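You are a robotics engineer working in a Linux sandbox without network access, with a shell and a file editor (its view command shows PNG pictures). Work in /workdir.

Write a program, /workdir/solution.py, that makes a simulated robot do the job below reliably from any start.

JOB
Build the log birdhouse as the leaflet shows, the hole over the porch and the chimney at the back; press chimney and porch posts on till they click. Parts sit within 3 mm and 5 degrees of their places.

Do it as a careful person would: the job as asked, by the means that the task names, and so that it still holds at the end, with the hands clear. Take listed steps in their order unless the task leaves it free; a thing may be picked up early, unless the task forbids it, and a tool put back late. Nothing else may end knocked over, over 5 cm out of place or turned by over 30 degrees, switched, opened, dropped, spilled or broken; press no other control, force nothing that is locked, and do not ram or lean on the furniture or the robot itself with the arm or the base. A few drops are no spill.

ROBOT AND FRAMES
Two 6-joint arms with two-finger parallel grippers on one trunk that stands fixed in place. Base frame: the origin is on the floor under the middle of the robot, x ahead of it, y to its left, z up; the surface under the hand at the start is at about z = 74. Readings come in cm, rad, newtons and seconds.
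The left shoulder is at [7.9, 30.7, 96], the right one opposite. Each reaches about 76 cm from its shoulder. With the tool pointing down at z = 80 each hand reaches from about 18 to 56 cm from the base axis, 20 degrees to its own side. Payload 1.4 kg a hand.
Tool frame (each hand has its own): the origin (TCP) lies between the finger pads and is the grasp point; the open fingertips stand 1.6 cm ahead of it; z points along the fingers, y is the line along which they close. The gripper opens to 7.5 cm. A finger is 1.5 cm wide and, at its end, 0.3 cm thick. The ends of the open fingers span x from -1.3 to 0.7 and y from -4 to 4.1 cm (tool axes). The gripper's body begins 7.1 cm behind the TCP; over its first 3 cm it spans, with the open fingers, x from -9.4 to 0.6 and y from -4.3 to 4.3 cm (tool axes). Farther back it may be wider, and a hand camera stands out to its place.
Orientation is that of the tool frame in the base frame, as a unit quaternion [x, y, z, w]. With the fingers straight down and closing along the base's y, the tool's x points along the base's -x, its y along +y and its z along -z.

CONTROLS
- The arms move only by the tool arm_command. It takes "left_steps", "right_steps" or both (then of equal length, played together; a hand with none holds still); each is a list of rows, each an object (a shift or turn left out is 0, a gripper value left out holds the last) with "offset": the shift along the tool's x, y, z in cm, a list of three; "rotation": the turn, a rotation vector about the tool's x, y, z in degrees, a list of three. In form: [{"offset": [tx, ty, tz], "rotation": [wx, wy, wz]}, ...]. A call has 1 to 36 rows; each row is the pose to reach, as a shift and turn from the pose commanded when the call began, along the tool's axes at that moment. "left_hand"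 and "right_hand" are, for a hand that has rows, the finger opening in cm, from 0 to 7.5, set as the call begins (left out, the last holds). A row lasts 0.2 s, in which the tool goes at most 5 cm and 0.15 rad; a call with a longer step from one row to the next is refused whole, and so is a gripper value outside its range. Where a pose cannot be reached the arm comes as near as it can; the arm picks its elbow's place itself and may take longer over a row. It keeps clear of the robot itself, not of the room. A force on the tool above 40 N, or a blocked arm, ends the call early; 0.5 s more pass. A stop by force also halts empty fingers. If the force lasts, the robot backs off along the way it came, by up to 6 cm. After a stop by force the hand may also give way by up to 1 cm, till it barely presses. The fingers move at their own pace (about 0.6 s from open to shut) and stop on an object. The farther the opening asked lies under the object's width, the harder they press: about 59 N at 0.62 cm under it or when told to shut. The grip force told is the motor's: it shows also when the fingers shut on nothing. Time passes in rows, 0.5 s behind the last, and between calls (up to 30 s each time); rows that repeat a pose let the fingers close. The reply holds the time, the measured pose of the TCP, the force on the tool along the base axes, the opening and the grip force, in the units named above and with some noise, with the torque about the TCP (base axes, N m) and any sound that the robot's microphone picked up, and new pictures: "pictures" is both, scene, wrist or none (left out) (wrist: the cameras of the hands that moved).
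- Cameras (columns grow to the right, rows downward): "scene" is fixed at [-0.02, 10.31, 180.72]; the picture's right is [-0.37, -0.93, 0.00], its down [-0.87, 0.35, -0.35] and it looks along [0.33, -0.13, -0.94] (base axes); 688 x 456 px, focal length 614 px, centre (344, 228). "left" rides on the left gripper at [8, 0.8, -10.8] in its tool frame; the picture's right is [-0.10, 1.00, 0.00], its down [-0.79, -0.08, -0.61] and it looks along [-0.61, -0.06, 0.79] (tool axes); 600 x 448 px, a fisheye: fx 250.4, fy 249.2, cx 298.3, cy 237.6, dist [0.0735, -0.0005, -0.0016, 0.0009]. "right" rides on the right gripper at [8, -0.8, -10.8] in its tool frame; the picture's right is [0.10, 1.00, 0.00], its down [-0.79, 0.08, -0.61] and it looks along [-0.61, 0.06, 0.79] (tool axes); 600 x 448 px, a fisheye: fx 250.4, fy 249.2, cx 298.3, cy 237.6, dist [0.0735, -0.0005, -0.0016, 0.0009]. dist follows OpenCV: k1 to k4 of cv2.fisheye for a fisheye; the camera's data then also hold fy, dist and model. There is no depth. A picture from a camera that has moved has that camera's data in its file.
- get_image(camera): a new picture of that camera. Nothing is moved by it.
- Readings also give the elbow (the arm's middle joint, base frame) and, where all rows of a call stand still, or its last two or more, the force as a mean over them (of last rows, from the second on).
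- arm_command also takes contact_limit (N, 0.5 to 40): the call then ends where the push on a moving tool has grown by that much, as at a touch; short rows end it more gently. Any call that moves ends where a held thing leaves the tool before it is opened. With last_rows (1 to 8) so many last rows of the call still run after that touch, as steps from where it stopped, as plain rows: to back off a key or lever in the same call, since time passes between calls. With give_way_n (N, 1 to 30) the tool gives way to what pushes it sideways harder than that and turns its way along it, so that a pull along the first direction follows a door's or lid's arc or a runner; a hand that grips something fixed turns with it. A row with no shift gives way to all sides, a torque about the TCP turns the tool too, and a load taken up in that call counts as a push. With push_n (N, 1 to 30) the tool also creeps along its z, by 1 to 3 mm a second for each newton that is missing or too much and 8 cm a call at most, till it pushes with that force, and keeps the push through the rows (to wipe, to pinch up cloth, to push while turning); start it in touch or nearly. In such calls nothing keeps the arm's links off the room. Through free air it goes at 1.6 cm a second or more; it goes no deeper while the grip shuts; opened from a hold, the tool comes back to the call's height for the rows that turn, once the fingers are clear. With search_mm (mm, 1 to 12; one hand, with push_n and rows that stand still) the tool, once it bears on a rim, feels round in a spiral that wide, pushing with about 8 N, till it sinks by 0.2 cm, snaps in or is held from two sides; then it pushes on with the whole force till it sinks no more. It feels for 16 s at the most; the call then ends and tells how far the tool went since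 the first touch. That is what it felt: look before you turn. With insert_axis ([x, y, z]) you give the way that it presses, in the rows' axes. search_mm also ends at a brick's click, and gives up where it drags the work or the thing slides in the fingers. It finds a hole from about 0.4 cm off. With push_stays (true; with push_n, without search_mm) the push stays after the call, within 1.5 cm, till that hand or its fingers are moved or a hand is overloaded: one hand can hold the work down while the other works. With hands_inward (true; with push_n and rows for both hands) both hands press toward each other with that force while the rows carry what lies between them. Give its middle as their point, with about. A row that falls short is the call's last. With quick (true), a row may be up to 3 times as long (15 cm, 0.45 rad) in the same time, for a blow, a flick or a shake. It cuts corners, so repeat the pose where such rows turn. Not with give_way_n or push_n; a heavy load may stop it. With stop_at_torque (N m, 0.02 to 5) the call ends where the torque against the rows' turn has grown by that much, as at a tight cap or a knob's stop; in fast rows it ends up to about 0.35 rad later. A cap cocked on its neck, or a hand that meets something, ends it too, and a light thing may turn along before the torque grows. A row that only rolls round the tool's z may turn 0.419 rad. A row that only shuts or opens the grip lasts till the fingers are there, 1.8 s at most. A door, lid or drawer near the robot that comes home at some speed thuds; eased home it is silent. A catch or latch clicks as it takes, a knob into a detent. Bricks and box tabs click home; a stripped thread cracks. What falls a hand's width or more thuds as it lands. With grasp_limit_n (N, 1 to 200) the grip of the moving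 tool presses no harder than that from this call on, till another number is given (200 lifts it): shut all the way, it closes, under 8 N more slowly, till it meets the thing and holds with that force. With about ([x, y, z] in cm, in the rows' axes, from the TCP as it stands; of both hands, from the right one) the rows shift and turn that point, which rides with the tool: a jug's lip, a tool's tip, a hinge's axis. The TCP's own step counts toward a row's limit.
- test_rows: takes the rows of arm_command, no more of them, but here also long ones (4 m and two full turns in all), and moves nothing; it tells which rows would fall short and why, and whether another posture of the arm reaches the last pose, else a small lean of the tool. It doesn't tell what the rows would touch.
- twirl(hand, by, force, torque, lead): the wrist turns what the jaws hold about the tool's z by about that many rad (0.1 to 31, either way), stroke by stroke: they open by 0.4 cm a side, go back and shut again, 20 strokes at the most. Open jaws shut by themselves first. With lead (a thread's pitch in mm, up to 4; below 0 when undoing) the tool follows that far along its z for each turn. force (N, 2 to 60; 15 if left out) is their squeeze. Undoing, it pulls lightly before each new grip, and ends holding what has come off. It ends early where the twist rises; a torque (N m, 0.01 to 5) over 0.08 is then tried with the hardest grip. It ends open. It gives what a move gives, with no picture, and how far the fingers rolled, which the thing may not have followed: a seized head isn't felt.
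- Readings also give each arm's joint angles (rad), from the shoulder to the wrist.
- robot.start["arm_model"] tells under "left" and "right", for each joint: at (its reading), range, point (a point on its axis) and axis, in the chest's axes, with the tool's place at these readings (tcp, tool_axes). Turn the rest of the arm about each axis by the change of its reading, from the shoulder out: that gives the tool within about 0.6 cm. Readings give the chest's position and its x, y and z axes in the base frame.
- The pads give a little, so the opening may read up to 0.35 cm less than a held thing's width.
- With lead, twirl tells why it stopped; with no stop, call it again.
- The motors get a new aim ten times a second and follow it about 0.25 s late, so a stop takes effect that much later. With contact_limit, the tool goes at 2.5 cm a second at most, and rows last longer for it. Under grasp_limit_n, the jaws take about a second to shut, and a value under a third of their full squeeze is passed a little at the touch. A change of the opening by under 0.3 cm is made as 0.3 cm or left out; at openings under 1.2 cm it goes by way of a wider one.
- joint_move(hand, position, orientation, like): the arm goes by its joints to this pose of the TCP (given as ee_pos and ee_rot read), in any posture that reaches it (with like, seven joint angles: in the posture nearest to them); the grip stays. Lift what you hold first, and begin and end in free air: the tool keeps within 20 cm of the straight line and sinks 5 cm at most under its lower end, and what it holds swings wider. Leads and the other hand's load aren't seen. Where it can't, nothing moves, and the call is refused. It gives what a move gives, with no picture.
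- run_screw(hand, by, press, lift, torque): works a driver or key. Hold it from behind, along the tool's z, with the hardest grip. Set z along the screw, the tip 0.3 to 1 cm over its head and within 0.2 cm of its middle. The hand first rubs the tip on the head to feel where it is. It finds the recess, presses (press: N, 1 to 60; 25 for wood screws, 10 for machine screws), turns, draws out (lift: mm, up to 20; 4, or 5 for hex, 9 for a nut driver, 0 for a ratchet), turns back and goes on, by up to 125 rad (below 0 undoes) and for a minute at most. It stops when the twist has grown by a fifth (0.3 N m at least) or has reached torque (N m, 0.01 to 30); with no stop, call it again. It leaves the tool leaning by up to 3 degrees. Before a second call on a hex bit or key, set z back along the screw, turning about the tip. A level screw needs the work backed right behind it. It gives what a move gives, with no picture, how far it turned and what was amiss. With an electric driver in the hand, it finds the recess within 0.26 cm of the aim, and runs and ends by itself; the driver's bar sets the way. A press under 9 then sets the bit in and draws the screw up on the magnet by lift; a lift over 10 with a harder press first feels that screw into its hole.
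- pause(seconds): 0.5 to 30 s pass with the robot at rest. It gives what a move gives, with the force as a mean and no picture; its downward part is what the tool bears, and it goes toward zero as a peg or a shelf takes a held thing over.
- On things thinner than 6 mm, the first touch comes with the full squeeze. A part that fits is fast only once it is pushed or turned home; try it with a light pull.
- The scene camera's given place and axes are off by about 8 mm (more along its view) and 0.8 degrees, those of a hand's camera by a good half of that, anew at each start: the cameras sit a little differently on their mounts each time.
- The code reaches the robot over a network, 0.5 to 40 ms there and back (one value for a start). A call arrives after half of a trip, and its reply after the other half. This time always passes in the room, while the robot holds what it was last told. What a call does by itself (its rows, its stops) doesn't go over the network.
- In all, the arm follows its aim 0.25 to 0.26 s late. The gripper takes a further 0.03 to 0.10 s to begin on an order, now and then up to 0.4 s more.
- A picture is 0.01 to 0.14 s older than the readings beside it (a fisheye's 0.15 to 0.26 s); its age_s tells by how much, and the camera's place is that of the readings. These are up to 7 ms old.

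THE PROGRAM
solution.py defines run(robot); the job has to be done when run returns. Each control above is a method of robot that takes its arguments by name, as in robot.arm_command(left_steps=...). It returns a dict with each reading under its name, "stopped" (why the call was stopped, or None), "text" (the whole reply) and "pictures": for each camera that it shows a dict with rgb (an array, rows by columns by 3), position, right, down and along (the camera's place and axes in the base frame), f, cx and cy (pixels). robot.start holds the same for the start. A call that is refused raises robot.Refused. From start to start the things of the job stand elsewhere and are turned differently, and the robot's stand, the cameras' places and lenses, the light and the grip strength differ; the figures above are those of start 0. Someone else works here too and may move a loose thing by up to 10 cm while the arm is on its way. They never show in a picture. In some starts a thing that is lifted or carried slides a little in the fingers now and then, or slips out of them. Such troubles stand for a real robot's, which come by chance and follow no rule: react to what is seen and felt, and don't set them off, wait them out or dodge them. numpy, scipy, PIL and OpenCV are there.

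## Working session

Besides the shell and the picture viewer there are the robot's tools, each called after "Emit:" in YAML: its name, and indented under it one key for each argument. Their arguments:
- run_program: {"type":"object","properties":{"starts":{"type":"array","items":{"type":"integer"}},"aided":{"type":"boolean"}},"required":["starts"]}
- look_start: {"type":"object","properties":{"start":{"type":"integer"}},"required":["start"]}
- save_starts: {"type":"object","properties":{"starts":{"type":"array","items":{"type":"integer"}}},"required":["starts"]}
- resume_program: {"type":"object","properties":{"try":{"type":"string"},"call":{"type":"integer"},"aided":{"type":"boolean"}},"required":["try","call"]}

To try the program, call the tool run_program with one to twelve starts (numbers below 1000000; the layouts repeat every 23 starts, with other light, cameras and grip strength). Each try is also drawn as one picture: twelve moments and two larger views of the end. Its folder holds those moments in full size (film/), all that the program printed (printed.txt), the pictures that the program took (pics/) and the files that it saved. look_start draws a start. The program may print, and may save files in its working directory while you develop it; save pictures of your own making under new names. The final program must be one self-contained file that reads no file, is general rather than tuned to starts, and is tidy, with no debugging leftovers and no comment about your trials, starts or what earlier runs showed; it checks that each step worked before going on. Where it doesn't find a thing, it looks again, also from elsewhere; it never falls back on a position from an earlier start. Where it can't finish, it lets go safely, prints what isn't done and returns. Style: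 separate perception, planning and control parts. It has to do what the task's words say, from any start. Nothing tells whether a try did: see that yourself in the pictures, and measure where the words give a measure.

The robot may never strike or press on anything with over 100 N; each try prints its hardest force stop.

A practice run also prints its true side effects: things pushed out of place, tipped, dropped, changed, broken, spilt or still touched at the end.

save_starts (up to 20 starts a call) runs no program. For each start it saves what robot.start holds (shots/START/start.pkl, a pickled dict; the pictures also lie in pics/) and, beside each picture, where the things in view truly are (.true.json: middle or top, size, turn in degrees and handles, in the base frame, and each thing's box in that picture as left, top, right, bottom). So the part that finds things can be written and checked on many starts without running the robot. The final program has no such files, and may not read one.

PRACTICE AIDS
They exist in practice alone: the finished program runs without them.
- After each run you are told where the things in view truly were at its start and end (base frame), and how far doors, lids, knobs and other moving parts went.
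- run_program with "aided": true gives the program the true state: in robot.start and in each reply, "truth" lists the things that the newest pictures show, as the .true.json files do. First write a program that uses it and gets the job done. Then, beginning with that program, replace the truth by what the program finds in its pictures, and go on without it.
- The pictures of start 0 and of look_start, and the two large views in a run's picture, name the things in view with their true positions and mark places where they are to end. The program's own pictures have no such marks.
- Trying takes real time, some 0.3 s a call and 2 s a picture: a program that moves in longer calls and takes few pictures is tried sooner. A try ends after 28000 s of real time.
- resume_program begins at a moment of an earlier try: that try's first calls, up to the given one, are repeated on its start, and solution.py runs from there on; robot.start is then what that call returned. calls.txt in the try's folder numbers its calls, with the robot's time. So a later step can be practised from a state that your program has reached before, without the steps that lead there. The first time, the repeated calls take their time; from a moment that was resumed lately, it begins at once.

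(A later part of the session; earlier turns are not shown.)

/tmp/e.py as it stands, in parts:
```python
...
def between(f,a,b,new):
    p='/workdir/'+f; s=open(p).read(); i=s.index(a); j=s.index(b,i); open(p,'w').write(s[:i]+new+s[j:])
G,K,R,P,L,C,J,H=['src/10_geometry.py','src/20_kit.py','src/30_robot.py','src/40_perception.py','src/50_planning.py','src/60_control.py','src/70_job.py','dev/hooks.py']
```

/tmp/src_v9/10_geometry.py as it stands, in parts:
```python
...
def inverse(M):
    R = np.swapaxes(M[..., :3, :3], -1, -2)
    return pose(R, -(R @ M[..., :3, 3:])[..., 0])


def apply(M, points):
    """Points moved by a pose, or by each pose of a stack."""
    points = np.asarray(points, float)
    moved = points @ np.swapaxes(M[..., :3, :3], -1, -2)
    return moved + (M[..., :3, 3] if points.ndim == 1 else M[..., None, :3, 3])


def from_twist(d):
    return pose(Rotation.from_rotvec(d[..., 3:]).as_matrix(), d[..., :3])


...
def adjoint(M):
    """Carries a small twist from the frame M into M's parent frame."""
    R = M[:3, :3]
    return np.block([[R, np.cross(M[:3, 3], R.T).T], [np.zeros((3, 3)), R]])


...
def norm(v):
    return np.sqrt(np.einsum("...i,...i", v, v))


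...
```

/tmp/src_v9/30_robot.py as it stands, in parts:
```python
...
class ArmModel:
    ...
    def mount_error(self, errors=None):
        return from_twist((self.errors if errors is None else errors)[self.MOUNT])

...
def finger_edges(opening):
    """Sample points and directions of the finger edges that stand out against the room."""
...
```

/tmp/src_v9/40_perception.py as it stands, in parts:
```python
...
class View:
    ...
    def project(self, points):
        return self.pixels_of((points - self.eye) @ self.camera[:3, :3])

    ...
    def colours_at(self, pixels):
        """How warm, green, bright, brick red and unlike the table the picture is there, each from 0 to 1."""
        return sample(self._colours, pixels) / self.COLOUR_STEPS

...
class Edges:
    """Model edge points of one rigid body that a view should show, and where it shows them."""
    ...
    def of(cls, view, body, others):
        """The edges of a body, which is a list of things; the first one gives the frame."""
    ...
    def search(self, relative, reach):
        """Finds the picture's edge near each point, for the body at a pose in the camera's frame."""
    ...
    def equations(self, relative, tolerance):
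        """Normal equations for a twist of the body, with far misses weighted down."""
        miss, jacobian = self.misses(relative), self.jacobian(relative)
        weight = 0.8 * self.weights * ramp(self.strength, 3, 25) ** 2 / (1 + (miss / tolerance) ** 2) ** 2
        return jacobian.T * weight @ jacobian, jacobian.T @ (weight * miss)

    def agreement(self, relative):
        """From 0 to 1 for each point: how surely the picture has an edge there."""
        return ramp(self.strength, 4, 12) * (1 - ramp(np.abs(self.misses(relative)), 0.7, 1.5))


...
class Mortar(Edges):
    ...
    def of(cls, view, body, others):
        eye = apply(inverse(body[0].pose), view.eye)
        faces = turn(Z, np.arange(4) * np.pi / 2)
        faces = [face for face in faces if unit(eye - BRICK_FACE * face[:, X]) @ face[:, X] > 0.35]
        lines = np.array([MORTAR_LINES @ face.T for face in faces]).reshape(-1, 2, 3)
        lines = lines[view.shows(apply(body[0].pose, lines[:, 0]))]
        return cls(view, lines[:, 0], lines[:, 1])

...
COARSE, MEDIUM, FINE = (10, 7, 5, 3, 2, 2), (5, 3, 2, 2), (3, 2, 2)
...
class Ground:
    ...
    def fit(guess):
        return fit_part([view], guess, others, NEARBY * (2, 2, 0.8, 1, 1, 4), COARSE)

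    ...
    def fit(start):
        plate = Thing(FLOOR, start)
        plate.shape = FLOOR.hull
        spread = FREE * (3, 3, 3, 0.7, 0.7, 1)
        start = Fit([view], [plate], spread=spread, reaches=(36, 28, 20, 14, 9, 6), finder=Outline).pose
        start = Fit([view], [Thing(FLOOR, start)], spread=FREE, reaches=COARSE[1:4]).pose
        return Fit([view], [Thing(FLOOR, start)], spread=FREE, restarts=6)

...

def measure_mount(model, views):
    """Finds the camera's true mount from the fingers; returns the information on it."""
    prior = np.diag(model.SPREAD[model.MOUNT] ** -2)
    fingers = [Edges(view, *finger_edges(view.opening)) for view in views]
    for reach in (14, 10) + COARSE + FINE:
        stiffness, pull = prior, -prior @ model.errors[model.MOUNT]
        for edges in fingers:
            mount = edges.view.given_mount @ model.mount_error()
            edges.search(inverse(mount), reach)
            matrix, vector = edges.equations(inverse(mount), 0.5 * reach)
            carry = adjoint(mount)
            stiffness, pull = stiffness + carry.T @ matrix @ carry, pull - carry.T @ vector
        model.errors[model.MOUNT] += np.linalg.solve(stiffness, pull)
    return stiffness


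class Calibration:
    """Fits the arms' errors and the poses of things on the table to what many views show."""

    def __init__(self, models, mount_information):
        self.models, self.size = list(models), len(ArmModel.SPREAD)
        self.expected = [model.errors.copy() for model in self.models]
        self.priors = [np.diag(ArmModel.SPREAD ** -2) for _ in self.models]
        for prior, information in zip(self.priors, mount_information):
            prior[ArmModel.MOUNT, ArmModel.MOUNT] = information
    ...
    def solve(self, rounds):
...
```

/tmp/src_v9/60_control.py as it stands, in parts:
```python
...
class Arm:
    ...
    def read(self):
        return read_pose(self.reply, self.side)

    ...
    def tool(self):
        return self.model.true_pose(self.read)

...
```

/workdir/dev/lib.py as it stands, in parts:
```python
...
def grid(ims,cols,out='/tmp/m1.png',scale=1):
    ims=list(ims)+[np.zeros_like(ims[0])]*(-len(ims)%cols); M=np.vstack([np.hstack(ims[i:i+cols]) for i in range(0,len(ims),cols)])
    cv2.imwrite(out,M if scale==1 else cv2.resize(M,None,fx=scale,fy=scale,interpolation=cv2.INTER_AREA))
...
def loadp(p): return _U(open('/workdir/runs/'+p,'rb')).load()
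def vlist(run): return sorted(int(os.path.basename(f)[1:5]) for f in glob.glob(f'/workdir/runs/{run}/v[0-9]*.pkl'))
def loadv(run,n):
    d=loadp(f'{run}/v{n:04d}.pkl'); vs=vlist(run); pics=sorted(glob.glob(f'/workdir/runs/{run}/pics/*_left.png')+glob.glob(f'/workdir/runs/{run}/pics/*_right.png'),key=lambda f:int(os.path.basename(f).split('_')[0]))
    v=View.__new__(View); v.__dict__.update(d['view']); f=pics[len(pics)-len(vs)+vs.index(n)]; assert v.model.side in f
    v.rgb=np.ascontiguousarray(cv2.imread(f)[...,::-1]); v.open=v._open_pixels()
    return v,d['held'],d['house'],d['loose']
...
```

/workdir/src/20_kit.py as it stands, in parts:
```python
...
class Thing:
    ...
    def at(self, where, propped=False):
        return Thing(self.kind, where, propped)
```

```bash
cd /workdir; grep -n "def finger\|FINGER" src/*.py | head; cat > /tmp/t.py <<'EOF'
from lib import *
for run in ['046_start85','046_start84','040_start71','046_start83']:
    b,_=loadp(run+'/'+os.path.basename(sorted(glob.glob(f'/workdir/runs/{run}/ck*.pkl'))[-1]))
    for m in b.models:
        e=m.errors[m.MOUNT]; print(run,m.side,e[:3],np.degrees(e[3:]))
EOF
./py /tmp/t.py
```

```text
src/30_robot.py:133:FINGER_BACK = np.array([(0.57, 0.24, 1.6), (0.585, 0.755, -1.31), (0.61, 2.27, -5.0), (0.62, 2.35, -7.1)])
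src/30_robot.py:134:FINGER_SLANT = np.array([(-0.37, 0.0, 1.6), (-2.32, 0.035, -0.6), (-6.38, 0.35, -5.0), (-8.3, 0.5, -7.1)])
src/30_robot.py:135:FINGER_END = np.array([(0.57, 0.0, 1.41), (0.57, 0.24, 1.41)])
src/30_robot.py:139:def finger_section(z):
src/30_robot.py:143:    return along(FINGER_BACK, X), along(FINGER_SLANT, X), along(FINGER_BACK, Y)
src/30_robot.py:155:    for depths in zip(FINGER_BACK[:-1, Z], FINGER_BACK[1:, Z]):
src/30_robot.py:162:def finger_edges(opening):
src/30_robot.py:164:    lines = [(*FINGER_BACK[0:2], 8), (*FINGER_BACK[1:3], 12), (*FINGER_SLANT[0:2], 6), (*FINGER_END, 2),
src/30_robot.py:165:             (FINGER_SLANT[1], FINGER_SLANT[1:3].mean(0), 7)]
src/30_robot.py:171:def finger_balls():
046_start85 left [ 0.28 -0.06  0.74] [ 0.07 -0.73  0.09]
046_start85 right [ 0.05  0.3  -0.99] [-0.01  0.79 -0.47]
046_start84 left [-0.03 -0.21  0.13] [-0.36  0.45 -0.12]
046_start84 right [ 0.06 -0.19 -0.96] [0.12 0.11 0.06]
040_start71 left [0.16 0.45 0.78] [ 0.17 -0.02 -0.29]
040_start71 right [-0.03  0.7  -0.76] [ 0.04 -0.31 -0.12]
046_start83 left [-0.14  0.07 -0.33] [-0.52 -0.23 -0.32]
046_start83 right [0.06 0.3  0.16] [ 0.   -0.38 -0.36]
```

```bash
cd /workdir; cat > /tmp/t.py <<'EOF'
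from lib import *
ims=[]
def fing(run,k):
    v,h,house,loose=loadv(run,k); sc=3
    im=cv2.resize(v.rgb[...,::-1],None,fx=sc,fy=sc,interpolation=cv2.INTER_CUBIC)
    P=apply(v.tool,finger_edges(v.opening)[0])
    for u in v.project(P): cv2.circle(im,tuple(int(round(x*16)) for x in (u+.5)*sc-.5),24,(255,0,255),-1,cv2.LINE_AA,4)
    if h:
        e=Edges.of(v,[h.at(v.tool@h.pose)],[])
        for u in v.project(apply(v.tool@h.pose,e.points)): cv2.circle(im,tuple(int(round(x*16)) for x in (u+.5)*sc-.5),16,(0,255,255),-1,cv2.LINE_AA,4)
    im=im[60*sc:280*sc,200*sc:400*sc].copy(); cv2.putText(im,f'{run} {k} {v.model.side} w{v.opening}',(5,20),0,.6,(0,255,0),2); return im
run='046_start85'; L=vlist(run)
ims=[fing(run,L[1]),fing(run,770),fing(run,[k for k in L if k>1190 and loadp(f'{run}/v{k:04d}.pkl')['held'] and loadp(f'{run}/v{k:04d}.pkl')['view']['model'].side=='right'][0])]
grid(ims,3)
EOF
./py /tmp/t.py; sed -n 14,45p src/40_perception.py
```

```text
class View:
    """A fisheye picture of a wrist camera, with the pose of the camera and its hand."""

    TONE_STEPS, COLOUR_STEPS = np.float32(64), np.float32(255)      # its images are kept as small whole numbers

    def __init__(self, model, reply, picture):
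        self.model, self.opening = model, reply[model.side + "_width"]
        self.read = read_pose(reply, model.side)
        self.given_mount = inverse(self.read) @ camera_pose(picture)
        self.focal = np.array([picture["f"], picture["fy"]])
        self.centre = np.array([picture["cx"], picture["cy"]]) - 0.5
        self.distortion = np.r_[np.array(picture["dist"])[::-1], 1]
        self.rgb = picture["rgb"]
        self.wobble = np.zeros(6)
        self.place()
        self.open = self._open_pixels()

    def camera_for(self, errors):
        return self.model.true_pose(self.read, errors) @ self.given_mount @ self.model.mount_error(errors)

    def place(self):
        self.camera = self.camera_for(self.model.errors) @ from_twist(self.wobble)
        self.tool = self.camera @ inverse(self.given_mount @ self.model.mount_error())
        self.eye = self.camera[:3, 3]

    def pixels_of(self, local):
        """Pixel positions of points in the camera's frame."""
        across = np.hypot(local[..., X], local[..., Y]) + 1e-9
        angle = np.arctan2(across, local[..., Z])
        scale = angle * np.polyval(self.distortion, angle * angle) / across
        return local[..., :2] * scale[..., None] * self.focal + self.centre
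```

View /tmp/m1.png

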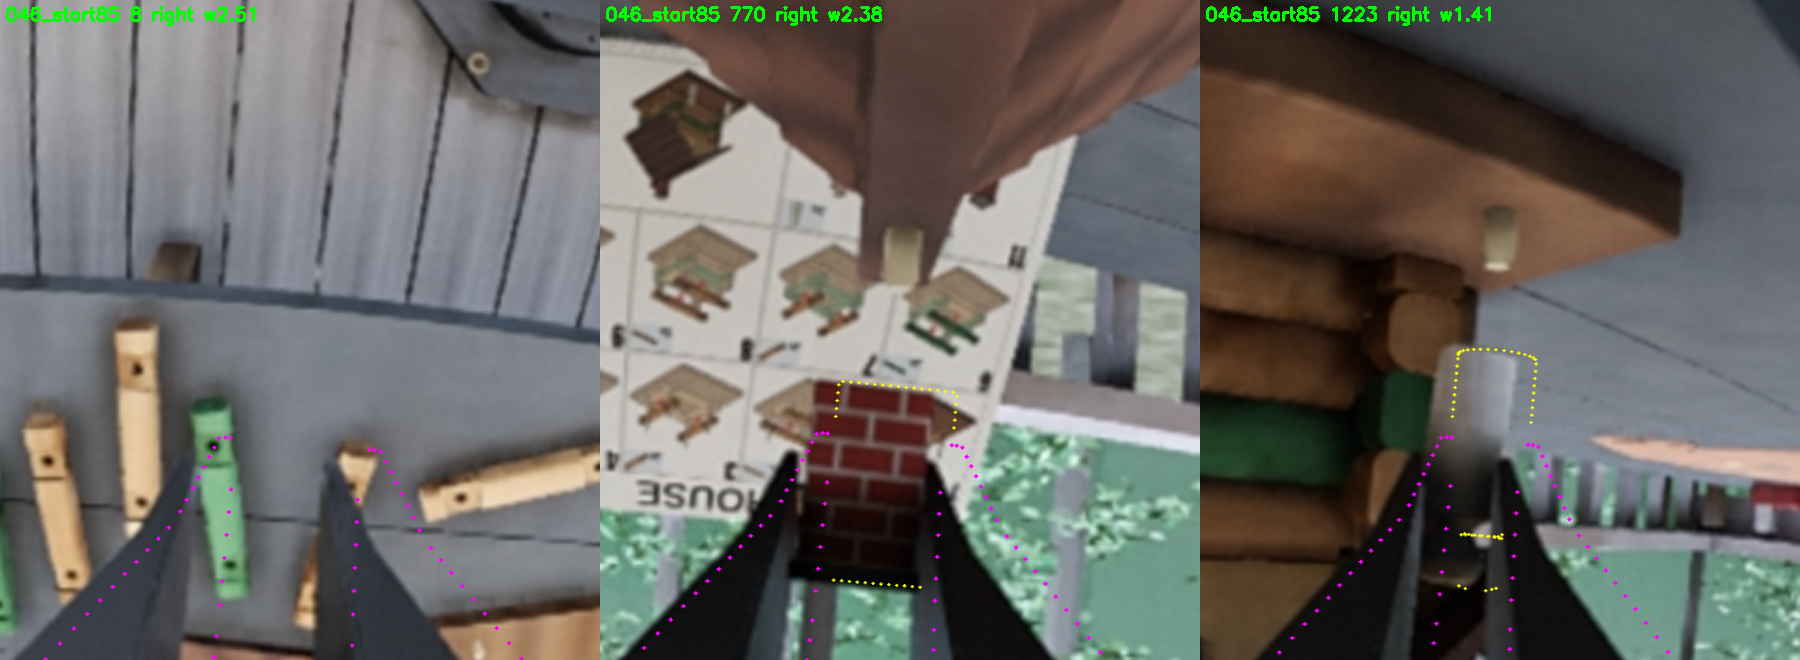

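```bash
cd /workdir; sed -n 117,182p src/40_perception.py; sed -n 160,170p src/30_robot.py; grep -n "SPREAD\b.*=\|EXPECTED.*=" -A3 src/30_robot.py | head -16; cat > /tmp/t.py <<'EOF'
from lib import *
out=[]
for r in sorted(glob.glob('/workdir/runs/03[679]_*')+glob.glob('/workdir/runs/04[036]_*')):
    run=os.path.basename(r); cks=sorted(glob.glob(r+'/ck*.pkl'))
    if not cks: continue
    b,_=loadp(run+'/'+os.path.basename(cks[0])); L=vlist(run); s=run[-2:]+':'
    for m in b.models:
        vs=[v for v in (loadv(run,k)[0] for k in L[:24]) if v.model.side==m.side][:6]; a=[]
        for v in vs:
            e=Edges(v,*finger_edges(v.opening)); rel=inverse(v.given_mount@m.mount_error()); e.search(rel,2); a.append(e.agreement(rel).mean())
        s+=' %.2f'%np.mean(a)
    out.append(s)
print(' | '.join(out))
EOF
./py /tmp/t.py
```

```text
class Edges:
    """Model edge points of one rigid body that a view should show, and where it shows them."""

    def __init__(self, view, points, tangents, clarity=1.0):
        self.view, self.points, self.tangents, self.clarity = view, points, tangents, clarity

    @classmethod
    def of(cls, view, body, others):
        """The edges of a body, which is a list of things; the first one gives the frame."""
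        points, tangents, clarity = [], [], []
        for thing in body:
            shape = thing.shape
            toward = unit(apply(inverse(thing.pose), view.eye) - shape.points)
            facing = np.sort([(toward * shape.left).sum(1), (toward * shape.right).sum(1)], axis=0)
            keep = np.flatnonzero((facing[1] > 0) & ((facing[0] <= 0) | shape.sharp & (facing[0] > 0.25)))
            keep = keep[view.shows(apply(thing.pose, shape.points[keep]))]
            keep = keep[norm(apply(thing.pose, shape.points[keep]) - view.eye) > 8]
            keep = keep[~view.hidden(apply(thing.pose, shape.points[keep]), list(body) + list(others), thing)]
            local = inverse(body[0].pose) @ thing.pose
            points.append(apply(local, shape.points[keep]))
            tangents.append(shape.tangents[keep] @ local[:3, :3].T)
            clarity.append(shape.clarity[keep])
        return cls(view, np.vstack(points), np.vstack(tangents), np.concatenate(clarity))

    def search(self, relative, reach):
        """Finds the picture's edge near each point, for the body at a pose in the camera's frame."""
        expected = self.view.pixels_of(apply(relative, self.points))
        stretch = 100 * (self.view.pixels_of(apply(relative, self.points + 0.01 * self.tangents)) - expected)
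        along, self.weights = unit(stretch), self.clarity * np.clip(norm(stretch) / 2.5, 0.4, 3)
        self.normals = along[:, ::-1] * (-1, 1)
        offsets = np.arange(-reach - 1.5, reach + 1.6, 0.5)
        slope = self._slopes(expected, along, offsets)
        before, here, after = slope[:, :-2], slope[:, 1:-1], slope[:, 2:]
        merit = here * (here >= before) * (here > after) * np.exp(-0.5 * (offsets[2:-2] / (0.62 * reach)) ** 2)
        best = np.arange(len(merit)), merit.argmax(1)
        bend = np.minimum(before[best] - 2 * here[best] + after[best], -1e-3)
        found = offsets[2:-2][best[1]] + np.clip(0.25 * (before[best] - after[best]) / bend, -0.5, 0.5)
        self.pixels = expected + found[:, None] * self.normals
        self.strength = np.where(merit[best] > 0, here[best], 0)

    def _slopes(self, pixels, along, offsets):
        lines = pixels[:, None] + offsets[:, None] * self.normals[:, None]
        profile = sum(self.view.tones_at(lines + side * along[:, None]) for side in (-1.2, 0, 1.2)) / 3
        return norm(profile[:, 2:] - profile[:, :-2])

    def misses(self, relative):
        return ((self.pixels - self.view.pixels_of(apply(relative, self.points))) * self.normals).sum(1)

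    def jacobian(self, relative):
        """Pixels that each point moves across its edge for a twist of the body."""
        steps = relative @ pose(p=1e-3 * np.eye(4, 3))
        across = (self.view.pixels_of(apply(steps, self.points)) * self.normals).sum(2)
        slopes = (across[:3] - across[3]).T * 1e3
        return np.c_[slopes, np.cross(self.points, slopes)]

    def equations(self, relative, tolerance):
        """Normal equations for a twist of the body, with far misses weighted down."""
        miss, jacobian = self.misses(relative), self.jacobian(relative)
        weight = 0.8 * self.weights * ramp(self.strength, 3, 25) ** 2 / (1 + (miss / tolerance) ** 2) ** 2
        return jacobian.T * weight @ jacobian, jacobian.T @ (weight * miss)

    def agreement(self, relative):
        """From 0 to 1 for each point: how surely the picture has an edge there."""
        return ramp(self.strength, 4, 12) * (1 - ramp(np.abs(self.misses(relative)), 0.7, 1.5))




def finger_edges(opening):
    """Sample points and directions of the finger edges that stand out against the room."""
    lines = [(*FINGER_BACK[0:2], 8), (*FINGER_BACK[1:3], 12), (*FINGER_SLANT[0:2], 6), (*FINGER_END, 2),
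             (FINGER_SLANT[1], FINGER_SLANT[1:3].mean(0), 7)]
    points = np.vstack([a + np.outer((np.arange(n) + 0.7) / (n + 0.4), b - a) for a, b, n in lines])
    tangents = np.vstack([np.tile((b - a) / (2 * n), (n, 1)) for a, b, n in lines])
    return np.vstack(on_fingers(points, opening)), np.vstack(on_fingers(tangents, 0))


28:    EXPECTED = np.r_[np.zeros(15), 0.0, -0.7, 0.0, 0.04, 0.58, 0.65] * DEG
29:    SPREAD = np.r_[[2 * DEG] * 6, 0.25, 0.25, 0.5, [0.4 * DEG] * 3, [0.5] * 3, [0.8 * DEG] * 2,
30-                   np.array([0.1, 0.1, 0.5, 0.5]) * DEG]
31-    MASSES = np.array([1.0, 1.0, 0.6, 0.7])
32-    SOFTNESS = np.array([0.15] * 3 + [3.1] * 3) * DEG       # how far each motor gives way, per N m
50: 0.77 0.69 | 55: 0.85 0.84 | 56: 0.59 0.75 | 57: 0.82 0.84 | 58: 0.74 0.78 | 59: 0.75 0.87 | 60: 0.71 0.66 | 61: 0.79 0.77 | 62: 0.80 0.79 | 63: 0.76 0.57 | 64: 0.74 0.71 | 65: 0.88 0.83 | 66: 0.81 0.79 | 67: 0.79 0.78 | 68: 0.73 0.77 | 69: 0.77 0.77 | 70: 0.85 0.71 | 71: 0.81 0.78 | 72: 0.91 0.87 | 73: 0.92 0.65 | 74: 0.86 0.69 | 75: 0.84 0.59 | 76: 0.70 0.67 | 77: 0.86 0.68 | 78: 0.87 0.69 | 79: 0.77 0.80 | 80: 0.65 0.80 | 81: 0.77 0.80 | 82: 0.85 0.80 | 83: 0.67 0.77 | 84: 0.68 0.85 | 85: 0.77 0.15 | 86: 0.88 0.81 | 87: 0.80 0.64
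```

```bash
cd /tmp && cat > p.py <<'EOF'
from e import *
between(P,'def measure_mount','class Calibration','''def measure_mount(model, views):
    """Finds the camera's true mount from the fingers, starting from many guesses; returns the information on it."""
    prior = np.diag(model.SPREAD[model.MOUNT] ** -2)
    fingers = [Edges(view, *finger_edges(view.opening)) for view in views]

    def descend(error):
        for reach in (14, 10) + COARSE + FINE:
            stiffness, pull, support = prior, -prior @ error, 0.0
            for edges in fingers:
                mount = edges.view.given_mount @ from_twist(error)
                edges.search(inverse(mount), reach)
                matrix, vector = edges.equations(inverse(mount), 0.5 * reach)
                carry = adjoint(mount)
                stiffness, pull = stiffness + carry.T @ matrix @ carry, pull - carry.T @ vector
                support += edges.agreement(inverse(mount)).mean()
            error = error + np.linalg.solve(stiffness, pull)
        return support, error, stiffness

    guesses = np.random.default_rng(0).normal(size=(16, 6)) * model.SPREAD[model.MOUNT]
    _, model.errors[model.MOUNT], information = max(map(descend, [np.zeros(6), *guesses]), key=lambda fit: fit[0])
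    return information


''')
EOF
cp /workdir/src/40_perception.py /tmp/P_old.py; python3 p.py; cd /workdir; cat > /tmp/t.py <<'EOF'
from lib import *
import copy
s=open('/tmp/P_old.py').read(); exec(s[s.index('def measure_mount'):s.index('class Calibration')].replace('measure_mount','old_mount'))
out=[]
for r in sorted(glob.glob('/workdir/runs/03[679]_*')+glob.glob('/workdir/runs/04[036]_*')):
    run=os.path.basename(r); cks=sorted(glob.glob(r+'/ck*.pkl'))
    if not cks: continue
    b,_=loadp(run+'/'+os.path.basename(cks[0])); L=vlist(run); s=run[-2:]+':'
    for m in b.models:
        vs=[v for v in (loadv(run,k)[0] for k in L[:24]) if v.model.side==m.side][:6]
        st=copy.copy(vs[1]); st.rgb=np.ascontiguousarray(cv2.imread(f'{r}/pics/000_{m.side}.png')[...,::-1]); [st.__dict__.pop(k,None) for k in ('_tones','_colours')]
        res=[]
        for f in (old_mount,measure_mount):
            m.errors[m.MOUNT]=0; t0=time.process_time(); f(m,[st,vs[0]]); t0=time.process_time()-t0; a=[]
            for v in vs:
                e=Edges(v,*finger_edges(v.opening)); rel=inverse(v.given_mount@m.mount_error()); e.search(rel,2); a.append(e.agreement(rel).mean())
            res.append((np.mean(a),m.errors[m.MOUNT].copy()))
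        s+=' %.2f'%res[1][0]+('(was %.2f d%s)'%(res[0][0],(res[1][1]-res[0][1])[:3].round(2)) if norm((res[1][1]-res[0][1])[:3])>.06 else '')
    out.append(s)
print(' | '.join(out),t0)
EOF
ls runs/046_start85/pics | head -4; ./py /tmp/t.py
```

```text
000_left.json
000_left.png
000_right.json
000_right.png
50: 0.84 0.84 | 55: 0.85 0.84 | 56: 0.86 0.86 | 57: 0.93 0.91 | 58: 0.79 0.76 | 59: 0.84 0.88 | 60: 0.76 0.72 | 61: 0.89 0.88 | 62: 0.84 0.83 | 63: 0.77 0.74 | 64: 0.87 0.81 | 65: 0.91 0.82 | 66: 0.81 0.85 | 67: 0.77 0.80 | 68: 0.81 0.81 | 69: 0.80 0.78 | 70: 0.78 0.83 | 71: 0.88 0.69 | 72: 0.94 0.87 | 73: 0.91 0.86 | 74: 0.87 0.81 | 75: 0.84 0.70 | 76: 0.84 0.79 | 77: 0.93 0.80 | 78: 0.90 0.74 | 79: 0.74 0.87 | 80: 0.74 0.84 | 81: 0.82 0.85 | 82: 0.88 0.80 | 83: 0.80 0.79 | 84: 0.82 0.79 | 85: 0.77 0.72(was 0.18 d[ 0.56 -0.53  0.14]) | 86: 0.88 0.82 | 87: 0.83 0.80 0.20620222899999874
```

```bash
cd /workdir; for s in "17" "18|19"; do echo "seat $s (above/aside, *=then pressed to a click)"; for r in runs/03[679]_* runs/04[036]_*; do [ -f $r/log.txt ] && sed -E 's/[][]/ /g' $r/log.txt | awk -v S="^($s)$" '$3=="insert"{on=($4~S)} $3=="probe"{if(p)print p; p=""; w=1} on&&w&&$3=="misfit"{p=sprintf("%.2f/%.1f",$5,$4); w=0} p&&$3=="pressed"&&$4=="True"{print p"*"; p=""} END{if(p)print p}'; done | sort -n | tr '\n' ' ' | fold -w 210; echo; done
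```

```text
seat 17 (above/aside, *=then pressed to a click)
0.19/0.2* 0.21/0.0* 0.27/0.2* 0.31/0.2* 0.35/0.2* 0.37/0.2* 0.37/1.0 0.38/0.1* 0.39/0.0* 0.39/0.1* 0.40/0.1* 0.43/0.1* 0.43/0.1* 0.44/0.2* 0.45/0.0* 0.45/0.3* 0.48/0.1* 0.49/0.1* 0.50/0.1* 0.50/0.3* 0.50/1.4 0.
51/0.1* 0.51/0.2* 0.51/0.2* 0.51/0.2* 0.54/0.1* 0.55/0.2* 0.58/0.2* 0.58/0.3* 0.59/0.2* 0.59/0.2* 0.62/0.3* 0.64/0.6* 0.70/0.1* 0.81/0.1* 0.87/0.1 1.10/0.2 1.14/0.5 1.16/0.6 1.17/0.2 1.18/1.3 1.19/0.1 1.19/0.4 
1.20/0.1 1.21/0.8 1.21/1.0 1.21/1.2 1.22/0.2 1.22/0.7 1.23/0.9 1.24/0.4 1.24/1.2 1.25/0.7 1.26/0.6 1.26/1.0 1.26/1.4 1.27/0.6 1.27/0.9 1.29/0.8 1.30/1.1 1.31/0.3 1.31/0.7 1.31/1.3 1.31/1.4 1.31/1.5 1.32/0.5 1.3
2/1.3 1.33/0.2 1.35/0.2 1.35/0.6 1.35/0.9 1.35/1.8 1.40/1.2 1.42/1.1 1.42/1.5 1.44/1.1 1.44/1.1 1.45/0.5 1.50/0.8 
seat 18|19 (above/aside, *=then pressed to a click)
0.10/0.2* 0.11/0.2* 0.14/0.0* 0.15/0.1* 0.16/0.0* 0.16/0.1* 0.16/0.1* 0.16/0.1* 0.16/0.1* 0.16/0.2* 0.16/0.7 0.17/0.0* 0.17/0.0* 0.17/0.1* 0.17/0.1* 0.17/0.1* 0.17/0.2* 0.17/0.7 0.18/0.0* 0.18/0.0* 0.18/0.0* 0.
18/0.1* 0.18/0.1* 0.18/0.1* 0.18/0.1* 0.18/0.1* 0.18/0.1* 0.19/0.0* 0.19/0.0* 0.19/0.1* 0.19/0.1* 0.19/0.1* 0.19/0.1* 0.19/0.1* 0.19/0.1* 0.19/0.2* 0.20/0.0* 0.20/0.1* 0.20/0.1* 0.20/0.1* 0.20/0.1* 0.20/0.1* 0.
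20/0.1* 0.20/0.1* 0.20/0.1* 0.20/0.1* 0.20/0.1* 0.20/0.1* 0.20/0.1* 0.21/0.1* 0.21/0.1* 0.21/0.1* 0.21/0.1* 0.22/0.1* 0.22/0.1* 0.22/0.2* 0.22/0.2* 0.22/0.2* 0.23/0.1* 0.23/0.2* 0.23/0.2* 0.23/0.2* 0.24/0.1* 0.
25/0.1* 0.25/0.4* 0.29/0.2 0.29/0.5* 0.30/0.2 0.32/0.5 0.35/0.4 0.45/0.2 0.69/0.4 0.73/0.8 0.78/0.1 0.86/0.4 0.88/0.6 0.89/0.4 1.21/0.3 1.21/0.8 1.23/0.4 1.23/0.7 1.24/0.4 1.24/0.5 1.24/0.8 1.25/0.3 1.26/0.5 1.
28/0.3 1.28/0.4 1.31/0.8 1.34/0.3 1.40/0.6 
```

```bash
cd /workdir && wc -l src/*.py && grep -n "entry" src/*.py && ls runs | tail -5
```

```text
   249 src/10_geometry.py
   187 src/20_kit.py
   199 src/30_robot.py
  1002 src/40_perception.py
   579 src/50_planning.py
   167 src/60_control.py
   613 src/70_job.py
  2996 total
src/20_kit.py:141:    def __init__(self, kind, where, entry, clicks=False, bearer=None):
src/20_kit.py:142:        self.kind, self.pose, self.entry, self.clicks, self.bearer = kind, where, entry, clicks, bearer
src/50_planning.py:486:    indices, tools = clear_grips(models[0], house_before(seat, base), seat.on(base), seat.entry, grips, 0.02)
src/50_planning.py:495:        costs = travel_costs(model, tools, seat.entry + 2) + grips.costs[indices[usable]]
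src/70_job.py:367:            move, final = plan_delivery(self.models, self.room, candidates, seat.on(self.floor.pose), seat.entry + 2.2)
src/70_job.py:376:        goal, rise = seat.on(self.floor.pose), seat.entry + 2.2
src/70_job.py:395:                                 seat.entry + 2.2)
src/70_job.py:421:                if not hold_as_it_is(arm.model, self.room, arm.held, arm.grip_width, goal, seat.entry):
src/70_job.py:423:                arm.glide(raised(tool, seat.entry + 1.6))
src/70_job.py:424:            arm.glide(raised(tool, seat.entry + height + 0.3))
src/70_job.py:426:            arm.glide(raised(tool, seat.entry + height))
src/70_job.py:427:        arm.settle(raised(tool, seat.entry + 0.3))
src/70_job.py:435:        if upright and above < seat.entry - 0.4 and aside < seat.leeway:
src/70_job.py:441:        arm.glide(raised(tool, seat.entry - 1.0), step=0.2)
src/70_job.py:472:        self.travel(arm, raised(tool, seat.entry + 2.2))
src/70_job.py:478:            arm.glide(raised(tool, seat.entry + 1.6))
src/70_job.py:486:            arm.glide(raised(tool, seat.entry + 2.2), step=1.0)
046_start83
046_start84
046_start85
046_start86
046_start87
```

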